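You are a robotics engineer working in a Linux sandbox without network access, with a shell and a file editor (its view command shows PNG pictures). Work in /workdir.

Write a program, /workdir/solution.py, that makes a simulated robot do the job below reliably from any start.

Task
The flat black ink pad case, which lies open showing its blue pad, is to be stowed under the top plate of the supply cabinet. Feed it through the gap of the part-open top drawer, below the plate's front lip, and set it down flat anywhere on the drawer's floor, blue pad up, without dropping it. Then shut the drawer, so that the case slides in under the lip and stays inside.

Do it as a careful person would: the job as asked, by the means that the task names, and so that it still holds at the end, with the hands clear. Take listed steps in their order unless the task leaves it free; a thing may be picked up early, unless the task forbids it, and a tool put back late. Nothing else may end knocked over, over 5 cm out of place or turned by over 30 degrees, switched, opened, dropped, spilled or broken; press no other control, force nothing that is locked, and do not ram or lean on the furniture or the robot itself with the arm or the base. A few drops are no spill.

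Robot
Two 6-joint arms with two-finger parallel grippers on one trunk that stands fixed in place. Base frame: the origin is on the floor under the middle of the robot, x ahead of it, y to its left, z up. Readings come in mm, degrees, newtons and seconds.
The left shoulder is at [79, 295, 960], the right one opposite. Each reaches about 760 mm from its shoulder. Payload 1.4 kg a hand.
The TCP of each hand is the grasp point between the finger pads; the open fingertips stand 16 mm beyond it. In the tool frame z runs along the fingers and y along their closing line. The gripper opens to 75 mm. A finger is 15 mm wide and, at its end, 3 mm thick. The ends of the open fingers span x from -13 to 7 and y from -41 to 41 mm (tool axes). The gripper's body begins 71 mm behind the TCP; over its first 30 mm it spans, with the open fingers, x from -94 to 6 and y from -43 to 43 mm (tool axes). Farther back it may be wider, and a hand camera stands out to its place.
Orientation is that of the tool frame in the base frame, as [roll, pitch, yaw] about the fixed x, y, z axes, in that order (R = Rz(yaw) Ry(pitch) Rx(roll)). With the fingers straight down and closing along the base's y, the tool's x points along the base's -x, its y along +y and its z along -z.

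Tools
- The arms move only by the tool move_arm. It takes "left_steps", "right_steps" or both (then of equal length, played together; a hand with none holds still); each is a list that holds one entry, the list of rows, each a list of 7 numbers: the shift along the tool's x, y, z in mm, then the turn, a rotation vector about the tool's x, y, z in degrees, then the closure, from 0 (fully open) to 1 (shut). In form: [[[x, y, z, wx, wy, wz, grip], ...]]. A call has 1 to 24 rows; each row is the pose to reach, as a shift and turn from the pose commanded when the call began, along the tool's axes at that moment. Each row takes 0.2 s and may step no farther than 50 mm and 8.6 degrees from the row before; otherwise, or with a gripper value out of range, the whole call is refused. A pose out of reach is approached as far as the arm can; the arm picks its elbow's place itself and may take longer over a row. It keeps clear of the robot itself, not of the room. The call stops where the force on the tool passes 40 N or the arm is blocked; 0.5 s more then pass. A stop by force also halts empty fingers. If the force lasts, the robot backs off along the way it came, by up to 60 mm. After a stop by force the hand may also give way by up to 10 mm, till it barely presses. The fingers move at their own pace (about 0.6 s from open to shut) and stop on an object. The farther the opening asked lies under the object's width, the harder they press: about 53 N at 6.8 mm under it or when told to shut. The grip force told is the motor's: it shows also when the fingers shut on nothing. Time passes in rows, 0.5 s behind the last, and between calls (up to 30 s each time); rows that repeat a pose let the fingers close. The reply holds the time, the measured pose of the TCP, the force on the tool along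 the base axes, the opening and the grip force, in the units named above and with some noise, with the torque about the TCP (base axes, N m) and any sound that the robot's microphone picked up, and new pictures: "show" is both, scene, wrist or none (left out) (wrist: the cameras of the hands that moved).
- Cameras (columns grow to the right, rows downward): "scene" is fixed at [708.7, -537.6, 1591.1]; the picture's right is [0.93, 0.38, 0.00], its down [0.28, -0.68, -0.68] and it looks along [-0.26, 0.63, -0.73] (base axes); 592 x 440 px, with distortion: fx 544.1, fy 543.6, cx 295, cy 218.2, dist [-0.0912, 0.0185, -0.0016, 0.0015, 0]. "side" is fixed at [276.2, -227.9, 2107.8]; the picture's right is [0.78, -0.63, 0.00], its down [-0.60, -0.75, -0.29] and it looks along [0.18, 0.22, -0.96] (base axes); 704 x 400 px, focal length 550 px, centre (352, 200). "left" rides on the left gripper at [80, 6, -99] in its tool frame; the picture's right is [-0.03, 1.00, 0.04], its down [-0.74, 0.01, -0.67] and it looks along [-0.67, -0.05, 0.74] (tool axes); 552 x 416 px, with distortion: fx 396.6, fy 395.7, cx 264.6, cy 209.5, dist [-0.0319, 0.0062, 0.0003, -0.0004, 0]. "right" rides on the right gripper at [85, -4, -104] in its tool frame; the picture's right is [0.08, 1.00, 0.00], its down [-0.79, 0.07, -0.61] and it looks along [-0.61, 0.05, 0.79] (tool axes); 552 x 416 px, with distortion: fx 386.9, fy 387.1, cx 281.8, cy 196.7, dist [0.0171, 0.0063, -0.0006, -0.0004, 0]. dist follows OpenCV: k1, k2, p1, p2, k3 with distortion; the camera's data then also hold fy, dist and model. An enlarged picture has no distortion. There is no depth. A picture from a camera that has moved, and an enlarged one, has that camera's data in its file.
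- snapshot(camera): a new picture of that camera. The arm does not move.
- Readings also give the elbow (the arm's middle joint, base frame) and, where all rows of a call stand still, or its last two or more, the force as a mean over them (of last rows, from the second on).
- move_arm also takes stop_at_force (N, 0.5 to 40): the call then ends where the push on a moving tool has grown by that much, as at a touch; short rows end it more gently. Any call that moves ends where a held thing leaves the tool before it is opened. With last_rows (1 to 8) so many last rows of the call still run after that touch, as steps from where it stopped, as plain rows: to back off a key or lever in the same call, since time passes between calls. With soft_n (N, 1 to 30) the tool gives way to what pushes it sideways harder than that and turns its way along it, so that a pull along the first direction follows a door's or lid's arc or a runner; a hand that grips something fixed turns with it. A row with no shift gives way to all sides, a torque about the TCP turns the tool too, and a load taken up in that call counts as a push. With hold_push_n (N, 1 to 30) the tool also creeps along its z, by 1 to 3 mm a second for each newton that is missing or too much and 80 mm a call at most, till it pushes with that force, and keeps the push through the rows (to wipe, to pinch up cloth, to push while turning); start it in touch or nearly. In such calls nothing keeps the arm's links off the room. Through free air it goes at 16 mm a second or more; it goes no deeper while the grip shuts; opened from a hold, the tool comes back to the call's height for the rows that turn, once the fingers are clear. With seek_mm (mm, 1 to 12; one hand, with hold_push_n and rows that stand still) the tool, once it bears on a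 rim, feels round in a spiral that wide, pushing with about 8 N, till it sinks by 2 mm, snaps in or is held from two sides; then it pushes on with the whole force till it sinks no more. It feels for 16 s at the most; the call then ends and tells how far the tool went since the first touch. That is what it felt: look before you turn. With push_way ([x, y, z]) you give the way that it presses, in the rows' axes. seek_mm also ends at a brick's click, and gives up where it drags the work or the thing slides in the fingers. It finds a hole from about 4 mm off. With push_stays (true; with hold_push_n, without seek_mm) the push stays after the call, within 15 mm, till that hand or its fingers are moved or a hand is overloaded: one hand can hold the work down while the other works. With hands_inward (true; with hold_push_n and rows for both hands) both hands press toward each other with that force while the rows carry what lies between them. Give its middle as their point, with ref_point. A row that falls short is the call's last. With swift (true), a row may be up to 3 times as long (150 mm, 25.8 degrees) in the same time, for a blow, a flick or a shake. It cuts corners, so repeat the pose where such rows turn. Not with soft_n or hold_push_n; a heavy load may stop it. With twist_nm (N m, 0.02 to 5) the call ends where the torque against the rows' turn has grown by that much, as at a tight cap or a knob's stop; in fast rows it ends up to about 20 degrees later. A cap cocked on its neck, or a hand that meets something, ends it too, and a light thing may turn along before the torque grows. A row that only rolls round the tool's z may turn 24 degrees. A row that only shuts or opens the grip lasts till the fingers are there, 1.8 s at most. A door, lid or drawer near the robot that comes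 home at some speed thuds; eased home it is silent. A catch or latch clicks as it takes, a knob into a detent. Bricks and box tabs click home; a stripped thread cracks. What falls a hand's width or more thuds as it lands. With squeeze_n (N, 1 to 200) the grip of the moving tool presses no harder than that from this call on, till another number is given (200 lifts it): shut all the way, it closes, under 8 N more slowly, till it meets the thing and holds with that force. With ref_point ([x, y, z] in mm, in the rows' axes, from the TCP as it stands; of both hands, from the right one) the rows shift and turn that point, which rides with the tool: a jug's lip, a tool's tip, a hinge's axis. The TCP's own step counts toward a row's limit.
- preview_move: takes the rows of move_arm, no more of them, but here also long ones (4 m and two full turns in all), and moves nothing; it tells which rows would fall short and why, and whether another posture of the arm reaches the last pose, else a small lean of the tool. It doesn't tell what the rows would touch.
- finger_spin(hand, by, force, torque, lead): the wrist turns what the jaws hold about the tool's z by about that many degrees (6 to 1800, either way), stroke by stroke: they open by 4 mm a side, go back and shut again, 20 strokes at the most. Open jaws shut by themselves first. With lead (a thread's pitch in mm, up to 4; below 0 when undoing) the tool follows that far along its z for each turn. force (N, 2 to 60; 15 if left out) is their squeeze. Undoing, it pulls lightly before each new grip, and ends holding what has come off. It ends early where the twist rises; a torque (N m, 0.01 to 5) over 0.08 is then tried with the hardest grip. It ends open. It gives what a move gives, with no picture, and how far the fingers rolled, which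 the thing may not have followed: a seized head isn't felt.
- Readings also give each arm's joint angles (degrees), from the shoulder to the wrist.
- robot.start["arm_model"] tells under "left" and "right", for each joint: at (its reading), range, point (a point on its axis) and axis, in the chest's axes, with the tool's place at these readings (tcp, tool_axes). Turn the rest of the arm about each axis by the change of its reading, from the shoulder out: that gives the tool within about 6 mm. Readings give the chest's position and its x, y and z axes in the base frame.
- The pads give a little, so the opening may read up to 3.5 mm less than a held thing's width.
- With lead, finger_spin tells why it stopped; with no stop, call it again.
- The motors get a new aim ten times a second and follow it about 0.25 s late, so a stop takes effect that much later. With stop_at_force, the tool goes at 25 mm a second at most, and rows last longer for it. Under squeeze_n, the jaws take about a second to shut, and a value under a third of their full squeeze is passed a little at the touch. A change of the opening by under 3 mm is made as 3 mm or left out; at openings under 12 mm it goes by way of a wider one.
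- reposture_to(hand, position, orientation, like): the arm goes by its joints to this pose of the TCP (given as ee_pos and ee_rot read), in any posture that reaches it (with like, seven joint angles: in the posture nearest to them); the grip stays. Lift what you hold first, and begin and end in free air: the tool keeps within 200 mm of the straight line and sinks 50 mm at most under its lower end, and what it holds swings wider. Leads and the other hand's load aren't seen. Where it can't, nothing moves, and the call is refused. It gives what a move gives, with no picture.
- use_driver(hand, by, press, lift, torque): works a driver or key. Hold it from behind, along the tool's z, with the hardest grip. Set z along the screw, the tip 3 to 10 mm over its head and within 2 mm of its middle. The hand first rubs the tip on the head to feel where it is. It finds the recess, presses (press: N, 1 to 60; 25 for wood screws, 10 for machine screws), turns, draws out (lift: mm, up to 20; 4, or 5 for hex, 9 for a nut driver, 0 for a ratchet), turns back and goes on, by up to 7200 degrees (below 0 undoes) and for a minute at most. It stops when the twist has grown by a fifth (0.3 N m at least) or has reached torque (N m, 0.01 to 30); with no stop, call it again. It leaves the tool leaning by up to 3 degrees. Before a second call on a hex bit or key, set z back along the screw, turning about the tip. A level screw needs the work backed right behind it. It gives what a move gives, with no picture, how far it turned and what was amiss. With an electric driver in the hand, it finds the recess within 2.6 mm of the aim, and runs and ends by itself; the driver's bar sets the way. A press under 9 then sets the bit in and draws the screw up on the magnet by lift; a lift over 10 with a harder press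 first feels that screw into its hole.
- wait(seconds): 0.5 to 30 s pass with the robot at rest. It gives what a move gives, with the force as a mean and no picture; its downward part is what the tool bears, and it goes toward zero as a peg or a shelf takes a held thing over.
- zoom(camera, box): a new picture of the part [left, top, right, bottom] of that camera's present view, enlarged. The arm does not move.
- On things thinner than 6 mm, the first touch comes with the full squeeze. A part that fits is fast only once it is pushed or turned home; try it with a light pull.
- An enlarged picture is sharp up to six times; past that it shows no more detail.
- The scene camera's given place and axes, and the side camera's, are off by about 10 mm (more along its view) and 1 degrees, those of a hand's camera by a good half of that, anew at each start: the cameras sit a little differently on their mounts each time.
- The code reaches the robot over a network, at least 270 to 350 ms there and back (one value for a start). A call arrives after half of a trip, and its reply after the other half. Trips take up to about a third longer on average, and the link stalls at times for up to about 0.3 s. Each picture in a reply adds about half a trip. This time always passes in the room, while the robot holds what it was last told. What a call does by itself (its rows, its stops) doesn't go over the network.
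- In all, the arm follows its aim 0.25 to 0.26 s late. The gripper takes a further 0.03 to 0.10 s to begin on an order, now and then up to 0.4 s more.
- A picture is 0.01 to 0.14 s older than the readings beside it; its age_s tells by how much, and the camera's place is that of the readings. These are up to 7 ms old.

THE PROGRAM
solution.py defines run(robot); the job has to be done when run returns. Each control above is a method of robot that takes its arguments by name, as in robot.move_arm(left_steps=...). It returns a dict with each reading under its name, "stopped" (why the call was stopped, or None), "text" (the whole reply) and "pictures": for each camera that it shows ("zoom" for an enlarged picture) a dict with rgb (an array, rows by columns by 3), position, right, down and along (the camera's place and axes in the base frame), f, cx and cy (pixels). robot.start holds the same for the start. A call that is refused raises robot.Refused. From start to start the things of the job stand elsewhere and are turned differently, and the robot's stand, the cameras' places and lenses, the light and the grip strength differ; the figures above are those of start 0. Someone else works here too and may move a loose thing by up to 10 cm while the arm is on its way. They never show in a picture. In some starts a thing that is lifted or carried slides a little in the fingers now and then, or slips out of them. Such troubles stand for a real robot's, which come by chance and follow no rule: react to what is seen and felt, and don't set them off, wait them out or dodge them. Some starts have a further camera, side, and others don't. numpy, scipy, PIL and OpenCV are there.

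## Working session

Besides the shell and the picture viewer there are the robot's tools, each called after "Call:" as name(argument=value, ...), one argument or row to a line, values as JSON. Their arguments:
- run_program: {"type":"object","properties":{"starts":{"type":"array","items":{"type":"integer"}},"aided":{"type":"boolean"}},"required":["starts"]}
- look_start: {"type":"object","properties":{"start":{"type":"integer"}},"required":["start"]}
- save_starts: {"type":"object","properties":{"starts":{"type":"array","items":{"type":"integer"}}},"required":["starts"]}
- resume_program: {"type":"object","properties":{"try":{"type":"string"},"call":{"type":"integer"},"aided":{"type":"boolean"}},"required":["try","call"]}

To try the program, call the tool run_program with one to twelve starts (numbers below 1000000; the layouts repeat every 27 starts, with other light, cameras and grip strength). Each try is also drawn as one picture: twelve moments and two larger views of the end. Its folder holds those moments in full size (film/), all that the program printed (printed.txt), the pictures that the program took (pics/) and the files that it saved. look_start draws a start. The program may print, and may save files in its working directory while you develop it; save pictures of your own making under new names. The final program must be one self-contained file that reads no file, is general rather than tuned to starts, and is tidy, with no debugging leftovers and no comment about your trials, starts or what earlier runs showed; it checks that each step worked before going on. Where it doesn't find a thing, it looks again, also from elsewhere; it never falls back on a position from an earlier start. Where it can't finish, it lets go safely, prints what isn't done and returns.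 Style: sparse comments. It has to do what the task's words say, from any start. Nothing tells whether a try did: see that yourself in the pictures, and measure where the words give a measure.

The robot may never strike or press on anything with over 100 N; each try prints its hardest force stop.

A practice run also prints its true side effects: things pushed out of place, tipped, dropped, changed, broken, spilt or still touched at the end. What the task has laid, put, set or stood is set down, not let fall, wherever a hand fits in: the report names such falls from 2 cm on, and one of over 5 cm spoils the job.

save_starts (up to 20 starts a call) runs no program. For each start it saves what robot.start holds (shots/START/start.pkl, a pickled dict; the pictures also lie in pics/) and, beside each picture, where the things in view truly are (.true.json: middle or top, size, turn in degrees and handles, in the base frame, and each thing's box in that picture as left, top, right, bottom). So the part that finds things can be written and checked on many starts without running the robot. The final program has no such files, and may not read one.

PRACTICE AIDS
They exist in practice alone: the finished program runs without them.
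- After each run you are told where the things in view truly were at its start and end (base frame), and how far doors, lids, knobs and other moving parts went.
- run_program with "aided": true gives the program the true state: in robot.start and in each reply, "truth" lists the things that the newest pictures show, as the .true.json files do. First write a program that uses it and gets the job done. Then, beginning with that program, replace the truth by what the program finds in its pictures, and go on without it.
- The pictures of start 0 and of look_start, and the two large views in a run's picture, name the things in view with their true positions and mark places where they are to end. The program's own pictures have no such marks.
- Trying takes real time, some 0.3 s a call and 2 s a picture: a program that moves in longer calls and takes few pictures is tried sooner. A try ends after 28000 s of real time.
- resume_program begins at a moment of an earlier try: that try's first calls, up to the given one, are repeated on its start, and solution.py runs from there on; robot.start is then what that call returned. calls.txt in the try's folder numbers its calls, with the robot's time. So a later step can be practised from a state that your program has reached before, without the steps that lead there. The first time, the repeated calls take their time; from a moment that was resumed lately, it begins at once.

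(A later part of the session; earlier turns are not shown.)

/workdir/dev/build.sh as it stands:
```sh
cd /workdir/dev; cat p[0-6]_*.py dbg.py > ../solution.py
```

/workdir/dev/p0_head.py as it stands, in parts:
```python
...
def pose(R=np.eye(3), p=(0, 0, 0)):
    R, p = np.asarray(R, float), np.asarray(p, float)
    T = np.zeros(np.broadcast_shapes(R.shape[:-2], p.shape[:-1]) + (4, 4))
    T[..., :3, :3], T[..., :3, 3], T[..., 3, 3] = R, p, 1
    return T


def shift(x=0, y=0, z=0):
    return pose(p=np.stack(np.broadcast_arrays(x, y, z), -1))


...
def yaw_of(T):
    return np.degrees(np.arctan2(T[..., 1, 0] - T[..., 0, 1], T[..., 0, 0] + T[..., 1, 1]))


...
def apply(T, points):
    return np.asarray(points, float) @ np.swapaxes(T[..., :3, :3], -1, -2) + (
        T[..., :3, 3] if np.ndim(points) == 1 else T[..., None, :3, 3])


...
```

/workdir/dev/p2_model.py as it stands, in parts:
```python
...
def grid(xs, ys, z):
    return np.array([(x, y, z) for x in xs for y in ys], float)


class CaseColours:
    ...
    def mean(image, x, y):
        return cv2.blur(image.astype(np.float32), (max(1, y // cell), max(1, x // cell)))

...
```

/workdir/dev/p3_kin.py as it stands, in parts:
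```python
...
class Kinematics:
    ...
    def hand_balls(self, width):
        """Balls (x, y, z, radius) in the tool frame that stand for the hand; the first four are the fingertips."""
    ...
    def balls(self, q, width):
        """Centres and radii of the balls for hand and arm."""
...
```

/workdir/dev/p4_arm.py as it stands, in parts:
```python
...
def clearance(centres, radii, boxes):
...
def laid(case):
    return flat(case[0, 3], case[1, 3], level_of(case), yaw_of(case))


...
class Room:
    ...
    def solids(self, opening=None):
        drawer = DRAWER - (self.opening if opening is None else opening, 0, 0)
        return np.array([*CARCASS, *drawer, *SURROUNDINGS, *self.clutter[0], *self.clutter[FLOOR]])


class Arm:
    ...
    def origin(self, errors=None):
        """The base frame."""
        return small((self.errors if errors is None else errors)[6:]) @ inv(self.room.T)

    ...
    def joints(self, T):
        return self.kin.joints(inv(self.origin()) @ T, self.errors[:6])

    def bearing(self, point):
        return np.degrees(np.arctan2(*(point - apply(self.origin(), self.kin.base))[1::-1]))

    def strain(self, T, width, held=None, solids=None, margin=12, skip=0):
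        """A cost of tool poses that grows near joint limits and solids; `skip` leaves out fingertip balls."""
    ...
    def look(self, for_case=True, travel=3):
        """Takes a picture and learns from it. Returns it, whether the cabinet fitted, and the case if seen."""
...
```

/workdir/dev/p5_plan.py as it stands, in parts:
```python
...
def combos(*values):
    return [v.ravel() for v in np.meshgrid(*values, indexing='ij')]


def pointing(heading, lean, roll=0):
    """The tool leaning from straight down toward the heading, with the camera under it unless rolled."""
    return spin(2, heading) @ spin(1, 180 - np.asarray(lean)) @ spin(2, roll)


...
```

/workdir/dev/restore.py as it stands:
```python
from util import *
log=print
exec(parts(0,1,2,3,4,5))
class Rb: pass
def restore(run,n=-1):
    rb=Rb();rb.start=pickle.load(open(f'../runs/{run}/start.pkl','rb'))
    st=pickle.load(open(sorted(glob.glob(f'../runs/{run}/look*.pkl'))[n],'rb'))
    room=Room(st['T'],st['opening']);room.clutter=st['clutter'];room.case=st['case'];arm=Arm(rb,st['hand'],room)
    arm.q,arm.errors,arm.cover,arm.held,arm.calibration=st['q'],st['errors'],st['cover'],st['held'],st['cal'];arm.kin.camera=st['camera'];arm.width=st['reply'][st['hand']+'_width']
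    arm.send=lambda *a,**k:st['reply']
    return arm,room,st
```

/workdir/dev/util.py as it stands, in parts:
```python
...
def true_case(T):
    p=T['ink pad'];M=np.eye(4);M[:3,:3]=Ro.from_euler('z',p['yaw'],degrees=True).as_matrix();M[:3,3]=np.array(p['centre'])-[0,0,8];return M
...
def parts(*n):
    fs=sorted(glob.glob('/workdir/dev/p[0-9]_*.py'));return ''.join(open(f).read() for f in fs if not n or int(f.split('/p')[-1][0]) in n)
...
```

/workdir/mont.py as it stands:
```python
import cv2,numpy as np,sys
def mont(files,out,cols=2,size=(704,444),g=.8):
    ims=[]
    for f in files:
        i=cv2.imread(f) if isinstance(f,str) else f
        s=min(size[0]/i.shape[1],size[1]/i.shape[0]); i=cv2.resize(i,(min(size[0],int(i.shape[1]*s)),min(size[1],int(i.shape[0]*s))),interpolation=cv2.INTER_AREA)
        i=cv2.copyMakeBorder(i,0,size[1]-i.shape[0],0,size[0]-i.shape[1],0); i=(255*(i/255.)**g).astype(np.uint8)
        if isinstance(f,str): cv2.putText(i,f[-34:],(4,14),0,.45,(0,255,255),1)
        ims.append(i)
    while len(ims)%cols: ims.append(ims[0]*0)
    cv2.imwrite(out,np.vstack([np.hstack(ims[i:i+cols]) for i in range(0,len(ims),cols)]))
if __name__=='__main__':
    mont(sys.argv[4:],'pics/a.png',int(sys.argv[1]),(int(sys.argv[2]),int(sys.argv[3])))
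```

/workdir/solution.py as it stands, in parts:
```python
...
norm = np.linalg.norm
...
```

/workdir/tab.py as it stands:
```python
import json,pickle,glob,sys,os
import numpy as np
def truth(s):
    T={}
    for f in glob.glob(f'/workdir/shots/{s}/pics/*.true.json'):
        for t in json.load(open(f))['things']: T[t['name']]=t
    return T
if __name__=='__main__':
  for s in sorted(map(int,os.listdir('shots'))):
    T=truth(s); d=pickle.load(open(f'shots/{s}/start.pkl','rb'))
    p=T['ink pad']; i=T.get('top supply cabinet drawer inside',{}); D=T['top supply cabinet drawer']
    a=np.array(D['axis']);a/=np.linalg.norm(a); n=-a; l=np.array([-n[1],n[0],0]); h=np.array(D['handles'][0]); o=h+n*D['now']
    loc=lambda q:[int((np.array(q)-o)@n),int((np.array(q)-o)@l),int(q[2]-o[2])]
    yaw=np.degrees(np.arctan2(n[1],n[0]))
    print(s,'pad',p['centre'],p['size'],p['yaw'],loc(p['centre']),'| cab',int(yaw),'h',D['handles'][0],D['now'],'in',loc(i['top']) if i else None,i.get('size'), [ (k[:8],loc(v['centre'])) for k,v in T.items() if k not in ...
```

Call:
run_program(
  starts=[2001,2002,2003,2004,2005,2006,2007,2008,2009,2010,2011,2012],
)

```text
start 2001: the program ran to its end; ended at 141 s after 65 calls; force stops 0; side effects: none; picture: runs/034_start2001/film.png
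truly, at the start (base frame, mm): ink pad middle [481.0, 175.0, 908.0], turned 86.0 degrees; top supply cabinet drawer inside top [662.0, 46.0, 763.0], turned -47.0 degrees; top supply cabinet drawer middle [614.0, 1.0, 781.0], slid to 152.5 (shut 0.0, open 475.0); roll of clear tape middle [536.0, 153.0, 775.0], turned 83.0 degrees
truly, at the end (base frame, mm): ink pad middle [671.0, 70.0, 771.0], turned 42.0 degrees; top supply cabinet drawer middle [726.0, 104.0, 781.0], slid to 0.2 (shut 0.0, open 475.0); rubber stamp middle [694.0, 179.0, 939.0], turned 43.0 degrees; roll of clear tape middle [648.0, 257.0, 775.0], turned 83.0 degrees
truly, parts that move: top supply cabinet drawer slides from 0 (shut) to 475 (open) mm: 152.5 at the start, -0 to 152.5 on the way, 0.2 at the end; second supply cabinet drawer slides from 0 (shut) to 475 (open) mm: 0 at the start, 0 to 0 on the way, 0 at the end; third supply cabinet drawer slides from 0 (shut) to 475 (open) mm: 0 at the start, 0 to 0 on the way, 0 at the end

start 2002: the program ran to its end; ended at 121 s after 58 calls; force stops 0; side effects: none; picture: runs/034_start2002/film.png
truly, at the start (base frame, mm): ink pad middle [595.0, 297.0, 902.0], turned 71.0 degrees; top supply cabinet drawer middle [709.0, 198.0, 775.0], slid to 157.9 (shut 0.0, open 475.0); roll of clear tape middle [615.0, 342.0, 768.0], turned 89.0 degrees
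truly, at the end (base frame, mm): ink pad middle [808.0, 238.0, 764.0], turned 41.0 degrees; top supply cabinet drawer middle [813.0, 317.0, 775.0], slid to -0.0 (shut 0.0, open 475.0)
truly, parts that move: top supply cabinet drawer slides from 0 (shut) to 475 (open) mm: 157.9 at the start, -0 to 157.9 on the way, -0 at the end; second supply cabinet drawer slides from 0 (shut) to 475 (open) mm: 0 at the start, 0 to 0 on the way, 0 at the end; notebook cover turns from 0 (shut) to 185 (open) degrees: -0 at the start, -0 to -0 on the way, -0 at the end; third supply cabinet drawer slides from 0 (shut) to 475 (open) mm: 0 at the start, 0 to 0 on the way, 0 at the end

start 2003: the program ran to its end; ended at 46 s after 17 calls; force stops 0; side effects: none; picture: runs/034_start2003/film.png
truly, at the start (base frame, mm): ink pad middle [764.0, -730.0, 901.0], turned 132.0 degrees; top supply cabinet drawer inside top [523.0, -689.0, 755.0], turned 176.0 degrees; top supply cabinet drawer middle [528.0, -623.0, 774.0], slid to 214.2 (shut 0.0, open 475.0)
truly, at the end (base frame, mm): ink pad middle [764.0, -730.0, 901.0], turned 132.0 degrees; top supply cabinet drawer inside top [523.0, -689.0, 755.0], turned 176.0 degrees; top supply cabinet drawer middle [528.0, -623.0, 774.0], slid to 214.2 (shut 0.0, open 475.0); wrapped notebook pack middle [350.0, 678.0, 936.0], turned -1.0 degrees; packing carton middle [659.0, 614.0, 1032.0], turned -94.0 degrees
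truly, parts that move: top supply cabinet drawer slides from 0 (shut) to 475 (open) mm: 214.2 at the start, 214.2 to 214.2 on the way, 214.2 at the end; second supply cabinet drawer slides from 0 (shut) to 475 (open) mm: 0 at the start, 0 to 0 on the way, 0 at the end
Trying again: no way into the drawer was found.
Trying again: no way into the drawer was found.
The case is not stowed and the drawer is not shut: the arms cannot reach the case and a free place for it.

start 2004: the program ran to its end; ended at 179 s after 85 calls; force stops 0; side effects: none; picture: runs/034_start2004/film.png
truly, at the start (base frame, mm): ink pad middle [520.0, 312.0, 905.0], turned -20.0 degrees; top supply cabinet drawer inside top [664.0, 152.0, 760.0], turned -42.0 degrees; top supply cabinet drawer middle [620.0, 102.0, 778.0], slid to 219.8 (shut 0.0, open 475.0); roll of clear tape middle [528.0, 247.0, 772.0], turned 88.0 degrees
truly, at the end (base frame, mm): ink pad middle [767.0, 198.0, 768.0], turned 41.0 degrees; top supply cabinet drawer middle [766.0, 266.0, 778.0], slid to -0.0 (shut 0.0, open 475.0); rubber stamp middle [717.0, 347.0, 936.0], turned 48.0 degrees
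truly, parts that move: top supply cabinet drawer slides from 0 (shut) to 475 (open) mm: 219.8 at the start, 0 to 219.8 on the way, -0 at the end; second supply cabinet drawer slides from 0 (shut) to 475 (open) mm: 0 at the start, 0 to 0 on the way, 0 at the end; third supply cabinet drawer slides from 0 (shut) to 475 (open) mm: 0 at the start, 0 to 0 on the way, 0 at the end

start 2005: the program ran to its end; ended at 242 s after 124 calls; force stops 0; side effects: none; picture: runs/034_start2005/film.png
truly, at the start (base frame, mm): ink pad middle [688.0, 93.0, 915.0], turned 21.0 degrees; top supply cabinet drawer inside top [762.0, -115.0, 769.0], turned -84.0 degrees; top supply cabinet drawer middle [696.0, -121.0, 788.0], slid to 160.9 (shut 0.0, open 475.0)
truly, at the end (base frame, mm): ink pad middle [810.0, -99.0, 777.0], turned 179.0 degrees; top supply cabinet drawer middle [856.0, -105.0, 788.0], slid to 0.1 (shut 0.0, open 475.0)
truly, parts that move: top supply cabinet drawer slides from 0 (shut) to 475 (open) mm: 160.9 at the start, 0 to 160.9 on the way, 0.1 at the end; second supply cabinet drawer slides from 0 (shut) to 475 (open) mm: 0 at the start, 0 to 0 on the way, 0 at the end; notebook cover turns from 0 (shut) to 185 (open) degrees: -0 at the start, -0 to -0 on the way, -0 at the end; third supply cabinet drawer slides from 0 (shut) to 475 (open) mm: 0 at the start, 0 to 0 on the way, 0 at the end

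start 2006: the program ran to its end; ended at 126 s after 60 calls; force stops 0; side effects: none; picture: runs/034_start2006/film.png
truly, at the start (base frame, mm): ink pad middle [655.0, 211.0, 900.0], turned 127.0 degrees; top supply cabinet drawer inside top [791.0, 94.0, 754.0], turned -46.0 degrees; top supply cabinet drawer middle [743.0, 48.0, 773.0], slid to 196.4 (shut 0.0, open 475.0)
truly, at the end (base frame, mm): ink pad middle [837.0, 152.0, 762.0], turned 119.0 degrees; top supply cabinet drawer middle [885.0, 184.0, 773.0], slid to -0.0 (shut 0.0, open 475.0)
truly, parts that move: top supply cabinet drawer slides from 0 (shut) to 475 (open) mm: 196.4 at the start, 0 to 196.4 on the way, -0 at the end; second supply cabinet drawer slides from 0 (shut) to 475 (open) mm: 0 at the start, 0 to 0 on the way, 0 at the end; third supply cabinet drawer slides from 0 (shut) to 475 (open) mm: 0 at the start, 0 to 0 on the way, 0 at the end

start 2007: the program ran to its end; ended at 141 s after 67 calls; force stops 0; side effects: none; picture: runs/034_start2007/film.png
truly, at the start (base frame, mm): ink pad middle [471.0, 141.0, 905.0], turned 89.0 degrees; top supply cabinet drawer inside top [609.0, -7.0, 759.0], turned -46.0 degrees; top supply cabinet drawer middle [561.0, -53.0, 778.0], slid to 206.0 (shut 0.0, open 475.0); roll of clear tape middle [480.0, 99.0, 771.0], turned 84.0 degrees
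truly, at the end (base frame, mm): ink pad middle [720.0, 21.0, 767.0], turned 44.0 degrees; top supply cabinet drawer middle [709.0, 90.0, 778.0], slid to 0.0 (shut 0.0, open 475.0); rubber stamp middle [681.0, 159.0, 936.0], turned 44.0 degrees; roll of clear tape middle [631.0, 243.0, 771.0], turned 84.0 degrees
truly, parts that move: top supply cabinet drawer slides from 0 (shut) to 475 (open) mm: 206 at the start, 0 to 206 on the way, 0 at the end; second supply cabinet drawer slides from 0 (shut) to 475 (open) mm: 0 at the start, 0 to 0 on the way, 0 at the end; third supply cabinet drawer slides from 0 (shut) to 475 (open) mm: 0 at the start, 0 to 0 on the way, 0 at the end

start 2008: the program ran to its end; ended at 145 s after 68 calls; force stops 0; side effects: none; picture: runs/034_start2008/film.png
truly, at the start (base frame, mm): ink pad middle [569.0, 103.0, 909.0], turned -84.0 degrees; top supply cabinet drawer middle [570.0, -6.0, 782.0], slid to 210.7 (shut 0.0, open 475.0); roll of clear tape middle [484.0, 142.0, 775.0], turned 86.0 degrees
truly, at the end (base frame, mm): ink pad middle [716.0, 75.0, 771.0], turned -141.0 degrees; top supply cabinet drawer middle [717.0, 145.0, 782.0], slid to 0.1 (shut 0.0, open 475.0); roll of clear tape middle [631.0, 293.0, 775.0], turned 86.0 degrees; rubber stamp middle [698.0, 201.0, 940.0], turned 46.0 degrees
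truly, parts that move: top supply cabinet drawer slides from 0 (shut) to 475 (open) mm: 210.7 at the start, 0 to 210.7 on the way, 0.1 at the end; second supply cabinet drawer slides from 0 (shut) to 475 (open) mm: 0 at the start, 0 to 0 on the way, 0 at the end; third supply cabinet drawer slides from 0 (shut) to 475 (open) mm: 0 at the start, 0 to 0 on the way, 0 at the end

start 2009: the program ran to its end; ended at 220 s after 108 calls; force stops 0; side effects: none; picture: runs/034_start2009/film.png
truly, at the start (base frame, mm): ink pad middle [821.0, -455.0, 904.0], turned 11.0 degrees; top supply cabinet drawer inside top [647.0, -457.0, 759.0], turned -177.0 degrees; top supply cabinet drawer middle [643.0, -391.0, 777.0], slid to 212.2 (shut 0.0, open 475.0)
truly, at the end (base frame, mm): ink pad middle [601.0, -563.0, 767.0], turned 93.0 degrees; top supply cabinet drawer middle [656.0, -603.0, 777.0], slid to -0.0 (shut 0.0, open 475.0); rubber stamp middle [661.0, -630.0, 935.0], turned -87.0 degrees
truly, parts that move: top supply cabinet drawer slides from 0 (shut) to 475 (open) mm: 212.2 at the start, -0 to 212.2 on the way, -0 at the end; second supply cabinet drawer slides from 0 (shut) to 475 (open) mm: 0 at the start, 0 to 0 on the way, 0 at the end; third supply cabinet drawer slides from 0 (shut) to 475 (open) mm: 0 at the start, 0 to 0 on the way, 0 at the end

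start 2010: the program ran to its end; ended at 181 s after 84 calls; force stops 0; side effects: none; picture: runs/034_start2010/film.png
truly, at the start (base frame, mm): ink pad middle [620.0, 196.0, 898.0], turned -110.0 degrees; top supply cabinet drawer middle [658.0, 20.0, 771.0], slid to 204.6 (shut 0.0, open 475.0); roll of clear tape middle [579.0, 172.0, 764.0], turned 83.0 degrees
truly, at the end (base frame, mm): ink pad middle [781.0, 121.0, 760.0], turned -144.0 degrees; top supply cabinet drawer middle [807.0, 161.0, 771.0], slid to -0.0 (shut 0.0, open 475.0); rubber stamp middle [716.0, 297.0, 929.0], turned 43.0 degrees
truly, parts that move: top supply cabinet drawer slides from 0 (shut) to 475 (open) mm: 204.6 at the start, -0 to 204.6 on the way, -0 at the end; second supply cabinet drawer slides from 0 (shut) to 475 (open) mm: 0 at the start, 0 to 0 on the way, 0 at the end; notebook cover turns from 0 (shut) to 185 (open) degrees: -0 at the start, -0 to -0 on the way, -0 at the end; third supply cabinet drawer slides from 0 (shut) to 475 (open) mm: 0 at the start, 0 to 0 on the way, 0 at the end
Trying again: the case is not seen where it was.

start 2011: the program ran to its end; ended at 126 s after 62 calls; force stops 0; side effects: none; picture: runs/034_start2011/film.png
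truly, at the start (base frame, mm): ink pad middle [578.0, 259.0, 914.0], turned 39.0 degrees; top supply cabinet drawer middle [662.0, 71.0, 787.0], slid to 216.7 (shut 0.0, open 475.0)
truly, at the end (base frame, mm): ink pad middle [796.0, 176.0, 777.0], turned 43.0 degrees; top supply cabinet drawer middle [798.0, 240.0, 787.0], slid to -0.0 (shut 0.0, open 475.0); rubber stamp middle [689.0, 363.0, 945.0], turned 51.0 degrees
truly, parts that move: top supply cabinet drawer slides from 0 (shut) to 475 (open) mm: 216.7 at the start, 0 to 216.7 on the way, -0 at the end; second supply cabinet drawer slides from 0 (shut) to 475 (open) mm: 0 at the start, 0 to 0 on the way, 0 at the end; third supply cabinet drawer slides from 0 (shut) to 475 (open) mm: 0 at the start, 0 to 0 on the way, 0 at the end

start 2012: the program ran to its end; ended at 128 s after 67 calls; force stops 0; side effects: none; picture: runs/034_start2012/film.png
truly, at the start (base frame, mm): ink pad middle [675.0, 101.0, 904.0], turned 65.0 degrees; top supply cabinet drawer inside top [740.0, 101.0, 759.0], turned -45.0 degrees; top supply cabinet drawer middle [693.0, 54.0, 777.0], slid to 166.6 (shut 0.0, open 475.0); roll of clear tape middle [609.0, 203.0, 771.0], turned 85.0 degrees
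truly, at the end (base frame, mm): ink pad middle [797.0, 96.0, 767.0], turned 39.0 degrees; top supply cabinet drawer middle [811.0, 173.0, 777.0], slid to -0.0 (shut 0.0, open 475.0)
truly, parts that move: top supply cabinet drawer slides from 0 (shut) to 475 (open) mm: 166.6 at the start, -0 to 166.6 on the way, -0 at the end; second supply cabinet drawer slides from 0 (shut) to 475 (open) mm: 0 at the start, 0 to 0 on the way, 0 at the end; third supply cabinet drawer slides from 0 (shut) to 475 (open) mm: 0 at the start, 0 to 0 on the way, 0 at the end
```

View /workdir/runs/034_start2003/film.png

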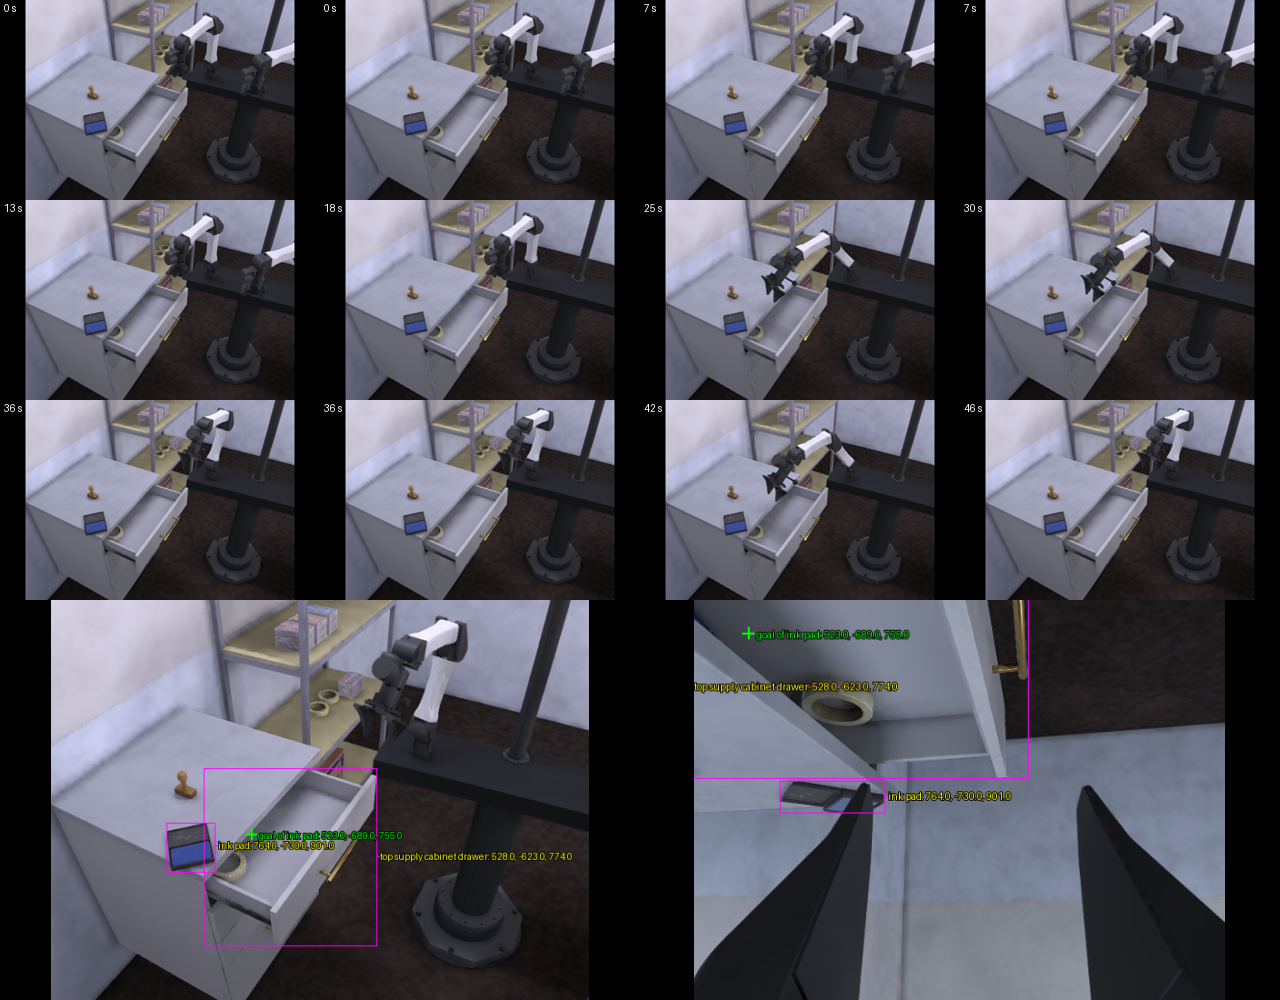

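```bash
cd /workdir && cp solution.py dev/old/final_v1.py && mkdir -p dev/old/v1 && cp dev/p[0-6]_*.py dev/old/v1/ && sh dev/build.sh && cat dev/util.py && cd dev && cat > x_d.py <<'E'
from util import *
exec(parts(0,1,2,3))
D={}
for s in range(100):
    Tr=truth(s);c=true_case(Tr);d=min(norm(c[:2,3]-(59,y)) for y in(295,-295));D.setdefault(s%27,[]).append(round(d))
for k,v in D.items():print(k,v)
E
python3 x_d.py
```

```text
import sys; sys.path.insert(0,'/workdir')
import pickle,numpy as np,cv2,json,glob
from tab import truth
from mont import mont
from scipy.spatial.transform import Rotation as Ro
np.set_printoptions(suppress=True,precision=1,linewidth=170)
def load(s): return pickle.load(open(f'/workdir/shots/{s}/start.pkl','rb'))
def true_cab(T):
    D=T['top supply cabinet drawer'];a=np.array(D['axis']);n=-a/np.linalg.norm(a)
    M=np.eye(4);M[:3,0]=n;M[:3,1]=[-n[1],n[0],0];M[:3,3]=np.array(D['handles'][0])+n*D['now'];return M,D['now']
def true_case(T):
    p=T['ink pad'];M=np.eye(4);M[:3,:3]=Ro.from_euler('z',p['yaw'],degrees=True).as_matrix();M[:3,3]=np.array(p['centre'])-[0,0,8];return M
def prj(p,X):
    R=np.array([p['right'],p['down'],p['along']]);c=(X-p['position'])@R.T;x=c[...,0]/c[...,2];y=c[...,1]/c[...,2]
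    k=p.get('dist',np.zeros(5));r=x*x+y*y;g=1+k[0]*r+k[1]*r*r
    return np.stack([p['f']*(x*g+2*k[2]*x*y+k[3]*(r+2*x*x))+p['cx'],p.get('fy',p['f'])*(y*g+k[2]*(r+2*y*y)+2*k[3]*x*y)+p['cy']],-1)
def parts(*n):
    fs=sorted(glob.glob('/workdir/dev/p[0-9]_*.py'));return ''.join(open(f).read() for f in fs if not n or int(f.split('/p')[-1][0]) in n)
def overlay(v,shapes,poses,sc=1):
    im=cv2.resize(v.rgb[...,::-1],None,fx=sc,fy=sc);h=cv2.resize(v.hidden,None,fx=sc,fy=sc)>0;im[h]=im[h]*.8+np.array([0,0,50])
    for sh,T,col in zip(shapes,poses,((0,255,0),(0,255,255),(0,0,255),(255,0,255))):
        p=sh(np.linalg.inv(T)[:3,3])[0];L=p@T[:3,:3].T+T[:3,3];uv=v.pixels(L[L[:,2]>20])
        for q in uv: cv2.circle(im,tuple(((q+.5)*sc).astype(int)),1,col,-1)
    return im
0 [596, 596, 626, 666]
1 [460, 464, 460, 464]
2 [564, 619, 588, 564]
3 [439, 439, 533, 533]
4 [536, 451, 451, 504]
5 [436, 436, 436, 810]
6 [461, 461, 461, 461]
7 [457, 457, 494, 457]
8 [602, 563, 563, 734]
9 [557, 507, 813, 557]
10 [592, 635, 592, 574]
11 [463, 779, 452, 612]
12 [512, 909, 570, 570]
13 [513, 729, 520, 729]
14 [544, 687, 628, 652]
15 [546, 522, 648, 648]
16 [582, 563, 639, 654]
17 [622, 655, 655, 573]
18 [622, 575, 650, 650]
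19 [683, 562, 491]
20 [552, 501, 552]
21 [751, 751, 545]
22 [553, 553, 553]
23 [584, 645, 584]
24 [526, 526, 526]
25 [404, 574, 517]
26 [472, 461, 461]
```

Call:
run_program(
  starts=[2003],
)

```text
start 2003: the program ran to its end; ended at 42 s after 17 calls; force stops 0; side effects: none; picture: runs/035_start2003/film.png
truly, at the start (base frame, mm): ink pad middle [764.0, -730.0, 901.0], turned 132.0 degrees; top supply cabinet drawer inside top [523.0, -689.0, 755.0], turned 176.0 degrees; top supply cabinet drawer middle [528.0, -623.0, 774.0], slid to 214.2 (shut 0.0, open 475.0)
truly, at the end (base frame, mm): ink pad middle [764.0, -730.0, 901.0], turned 132.0 degrees; top supply cabinet drawer inside top [523.0, -689.0, 755.0], turned 176.0 degrees; top supply cabinet drawer middle [528.0, -623.0, 774.0], slid to 214.2 (shut 0.0, open 475.0); wrapped notebook pack middle [350.0, 678.0, 936.0], turned -1.0 degrees; packing carton middle [659.0, 614.0, 1032.0], turned -94.0 degrees
truly, parts that move: top supply cabinet drawer slides from 0 (shut) to 475 (open) mm: 214.2 at the start, 214.2 to 214.2 on the way, 214.2 at the end; second supply cabinet drawer slides from 0 (shut) to 475 (open) mm: 0 at the start, 0 to 0 on the way, 0 at the end
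Trying again: no way into the drawer was found.
Trying again: no way into the drawer was found.
The case is not stowed and the drawer is not shut: the arms cannot reach the case and a free place for it.
```

```bash
cd /workdir/dev && cat > x_far.py <<'E'
from restore import *
arm,room,st=restore(sys.argv[1],1);arm.ready=True;room.case=laid(arm.look()[2]);case=room.case;print(case[:2,3],yaw_of(case))
spots = np.vstack([grid((-50,-47, -30, 0, 30, 47,50), (-67,-63, -40, -12), 15),grid((-47, -30, 0, 30, 47), (63, 45, 28,12), 4),grid((-50,-47,-30,0,30,47,50),(67,63,45,28,12),8)])
k, turn, lean, roll = combos(range(len(spots)), (-21,-14,-7, 0,7, 14,21), (58,60,62,64,67,70,73,76,79), (-105, -90,-75,-60,-45, 0,45, 60,75, 90,105))
points = apply(case, spots)[k]
R = pointing(arm.bearing(case[:3, 3]) + turn, lean, roll)
for w in (0,26,40):
  print('width',w)
  B=apply(R, arm.kin.hand_balls(w)[:8, :3])
  low=B[:,0,2]>B[:,1,2]
  if w:B=np.where(low[:,None,None],B[:,1::2],B[:,::2])
  tips, knuckles = np.split(B, 2, axis=1)
  hook = knuckles[..., 2].min(1) - tips[..., 2].min(1)
  poses = pose(p=points - np.c_[tips[..., :2].mean(1), tips[..., 2].min(1)]) @ R
  cost = arm.strain(poses, w, skip=8) + arm.strain(shift(z=30) @ poses, w, skip=8)
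  cost[((poses @ arm.kin.camera)[:, 2, 3]<10)|(hook<-1)]=np.inf
  print('best room',arm.joints(poses)[1].max())
  for j in range(len(spots)):
    i=np.where(k==j,cost,np.inf).argmin()
    if cost[i]<np.inf and k[i]==j:
        c,r=arm.kin.balls(arm.joints(poses[i])[0]+arm.errors[:6],w);c=apply(arm.origin(),c);cl=clearance(c[8:,None],r[8:,None],room.solids())
        print(spots[j],points[i],turn[i],lean[i],roll[i],round(cost[i],1),round(hook[i],1),arm.joints(poses[i])[1].round(1),cl.argmin()+8,cl.min().round(1))
b=apply(arm.origin(),arm.kin.base);print(b,norm((apply(case,spots)-b)[:,:2],axis=1).min(),arm.kin.low,arm.kin.high,arm.errors)
E
python3 x_far.py 035_start2003;python3 x_far.py 032_start86
```

```text
   case 0.98 0.9 [120, 137]
   case 0.83 0.98 [110, -19, -29, 134]Traceback (most recent call last):
  File "/workdir/dev/x_far.py", line 2, in <module>
    arm,room,st=restore(sys.argv[1],1);arm.ready=True;room.case=laid(arm.look()[2]);case=room.case;print(case[:2,3],yaw_of(case))
                                                                     ~~~~~~~~^^
  File "<string>", line 1048, in look
  File "<string>", line 1031, in spot_cabinet
AttributeError: 'Arm' object has no attribute 'log'
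Traceback (most recent call last):
  File "/workdir/dev/x_far.py", line 2, in <module>
    arm,room,st=restore(sys.argv[1],1);arm.ready=True;room.case=laid(arm.look()[2]);case=room.case;print(case[:2,3],yaw_of(case))
                                                                     ~~~~~~~~^^
  File "<string>", line 1048, in look
  File "<string>", line 1031, in spot_cabinet
AttributeError: 'Arm' object has no attribute 'log'
```

```bash
cd /workdir/dev && sed -i 's/^class Rb: pass/Arm.log=lambda *a:None\nclass Rb: pass/' restore.py && python3 x_far.py 035_start2003;python3 x_far.py 032_start86
```

```text
   case 0.98 0.9 [120, 137]
[ 93.  246.1] -133.5044307919247
width 0
best room 14.844069296427596
width 26
best room 13.678626417276519
[47. 67.  8.] [109.3 165.9   8. ] 7 73 -90 10.1 2.6 4.9 20 4.1
[47. 63.  8.] [106.4 168.7   8. ] -14 73 90 10.7 2.6 4.4 21 4.1
[47. 45.  8.] [ 93.3 181.    8. ] -14 73 90 15.2 2.6 1.9 21 4.1
[50. 67.  8.] [107.2 163.7   8. ] -14 70 90 8.3 4.1 3.1 21 8.6
[50. 63.  8.] [104.3 166.5   8. ] -14 73 90 9.1 2.6 6.1 21 4.1
[50. 45.  8.] [ 91.3 178.9   8. ] -14 73 90 11.7 2.6 3.6 21 4.1
width 40
best room 13.178827816858359
[47. 67.  8.] [109.3 165.9   8. ] 7 73 -90 9.6 2.6 3.4 12 5.9
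[47. 63.  8.] [106.4 168.7   8. ] -14 73 90 10.6 2.6 2.9 13 5.9
[47. 45.  8.] [ 93.3 181.    8. ] -14 76 90 15.3 1.2 3.7 13 2.4
[50. 67.  8.] [107.2 163.7   8. ] -14 73 90 7.4 2.6 5.1 13 5.9
[50. 63.  8.] [104.3 166.5   8. ] -14 73 90 7.9 2.6 4.6 13 5.9
[50. 45.  8.] [ 91.3 178.9   8. ] -14 73 90 12.3 2.6 2.1 13 5.9
[50. 28.  8.] [ 78.9 190.6   8. ] -14 76 90 16.8 1.2 2.8 13 2.4
[-279.9 -497.3   62. ] 766.088599397547 [-148.  -88.    2.  -88.  -88. -118.] [173. 118. 175.  88.  88. 118.] [ -0.4  -0.3  -0.8  -1.2  -0.1   4.   -2.3 -16.8  -0.4   0.4   0.4   0.3]
   case 0.83 0.98 [110, -19, -29, 134]
[ 94.  247.2] -133.54577395416615
width 0
best room 20.925633358694675
[ 47. -40.  15.] [ 32.7 240.7  15. ] -7 79 75 13.6 -0.2 4.0 27 2.8
[ 47. -12.  15.] [ 53.  221.4  15. ] -14 76 75 5.8 1.3 5.6 27 7.2
[ 50. -67.  15.] [ 11.  257.2  15. ] 14 79 -90 10.9 -0.2 2.4 20 5.6
[ 50. -63.  15.] [ 13.9 254.4  15. ] 14 79 -90 14.8 -0.2 3.1 20 2.7
[ 50. -40.  15.] [ 30.6 238.6  15. ] -7 76 75 8.7 1.3 3.2 27 7.2
[ 50. -12.  15.] [ 50.9 219.3  15. ] -14 76 75 4.7 1.3 7.3 27 7.2
[47. 67.  8.] [110.2 167.    8. ] 7 64 -90 11.5 6.9 3.3 20 5.7
[50. 67.  8.] [108.2 164.8   8. ] 7 64 -90 8.5 6.9 5.1 20 5.7
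[50. 63.  8.] [105.3 167.6   8. ] 7 64 -90 9.0 6.9 4.7 20 5.7
[50. 45.  8.] [ 92.2 180.    8. ] -14 64 90 11.9 6.9 3.2 21 5.7
[50. 12.  8.] [ 68.3 202.7   8. ] 0 67 -105 16.1 0.2 3.2 10 2.7
width 26
best room 18.983396719146196
[ 47. -40.  15.] [ 32.7 240.7  15. ] -7 79 90 15.6 -0.2 3.6 27 2.3
[ 47. -12.  15.] [ 53.  221.4  15. ] 14 76 -90 6.5 1.2 5.3 20 6.7
[ 50. -40.  15.] [ 30.6 238.6  15. ] -7 79 75 6.9 -0.2 3.2 9 10.2
[ 50. -12.  15.] [ 50.9 219.3  15. ] 14 76 -90 5.3 1.2 7.0 20 6.7
[47. 63.  4.] [107.3 169.8   4. ] 7 70 -90 7.9 4.1 7.4 20 4.6
[47. 45.  4.] [ 94.3 182.2   4. ] -14 70 90 8.9 4.1 5.9 21 4.6
[47. 28.  4.] [ 82.  193.9   4. ] -14 70 90 10.9 4.1 4.1 21 4.6
[47. 67.  8.] [110.2 167.    8. ] 7 70 -90 3.9 4.1 7.5 20 8.6
[47. 63.  8.] [107.3 169.8   8. ] 7 70 -90 4.1 4.1 7.2 20 8.6
[47. 45.  8.] [ 94.3 182.2   8. ] -14 70 90 5.2 4.1 5.6 21 8.6
[47. 28.  8.] [ 82.  193.9   8. ] -14 70 90 7.5 4.1 3.8 21 8.6
[47. 12.  8.] [ 70.4 204.9   8. ] -14 73 90 9.7 2.6 5.7 21 4.1
[50. 67.  8.] [108.2 164.8   8. ] 7 70 -90 3.2 4.1 9.3 20 8.6
[50. 63.  8.] [105.3 167.6   8. ] 7 70 -90 3.3 4.1 8.9 20 8.6
[50. 45.  8.] [ 92.2 180.    8. ] -14 70 90 4.0 4.1 7.4 21 8.6
[50. 28.  8.] [ 79.9 191.7   8. ] -14 70 90 5.2 4.1 5.6 21 8.6
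[50. 12.  8.] [ 68.3 202.7   8. ] -14 70 90 7.8 4.1 3.7 21 8.6
width 40
best room 17.976065219279974
[ 47. -40.  15.] [ 32.7 240.7  15. ] -7 79 90 11.0 -0.2 2.6 15 5.8
[ 47. -12.  15.] [ 53.  221.4  15. ] 14 79 -90 6.2 -0.2 7.0 12 5.8
[ 50. -40.  15.] [ 30.6 238.6  15. ] -7 79 90 8.3 -0.2 4.3 15 5.8
[ 50. -12.  15.] [ 50.9 219.3  15. ] 14 76 -90 4.5 1.2 5.7 12 9.4
[47. 63.  4.] [107.3 169.8   4. ] 7 70 -90 8.0 4.1 5.6 12 5.5
[47. 45.  4.] [ 94.3 182.2   4. ] -14 70 90 9.9 4.1 4.0 13 5.5
[47. 28.  4.] [ 82.  193.9   4. ] -14 73 75 18.0 2.7 2.9 13 2.4
[30. 67.  8.] [121.9 179.3   8. ] 7 76 -90 16.6 1.2 3.2 12 2.4
[30. 63.  8.] [119.  182.1   8. ] 7 76 -90 17.2 1.2 2.8 12 2.4
[47. 67.  8.] [110.2 167.    8. ] 7 70 -90 4.8 4.1 5.6 12 9.5
[47. 63.  8.] [107.3 169.8   8. ] 7 70 -90 5.2 4.1 5.3 12 9.5
[47. 45.  8.] [ 94.3 182.2   8. ] -14 73 90 5.9 2.6 7.8 13 5.9
[47. 28.  8.] [ 82.  193.9   8. ] -14 73 90 6.9 2.6 6.0 13 5.9
[47. 12.  8.] [ 70.4 204.9   8. ] -14 73 90 9.0 2.6 4.1 13 5.9
[50. 67.  8.] [108.2 164.8   8. ] 7 70 -90 3.5 4.1 7.4 12 9.5
[50. 63.  8.] [105.3 167.6   8. ] 7 70 -90 3.7 4.1 7.0 12 9.5
[50. 45.  8.] [ 92.2 180.    8. ] -14 70 90 5.0 4.1 5.5 13 9.5
[50. 28.  8.] [ 79.9 191.7   8. ] -14 73 90 5.9 2.6 7.7 13 5.9
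[50. 12.  8.] [ 68.3 202.7   8. ] -14 73 90 7.1 2.6 5.8 13 5.9
[-329.3 -449.7   49.5] 754.3220838852816 [-148.  -88.    2.  -88.  -88. -118.] [173. 118. 175.  88.  88. 118.] [-0.2 -0.3 -0.6 -1.6 -0.5  3.5 -6.3 -4.3 -5.9  0.4  0.4 -0.3]
```

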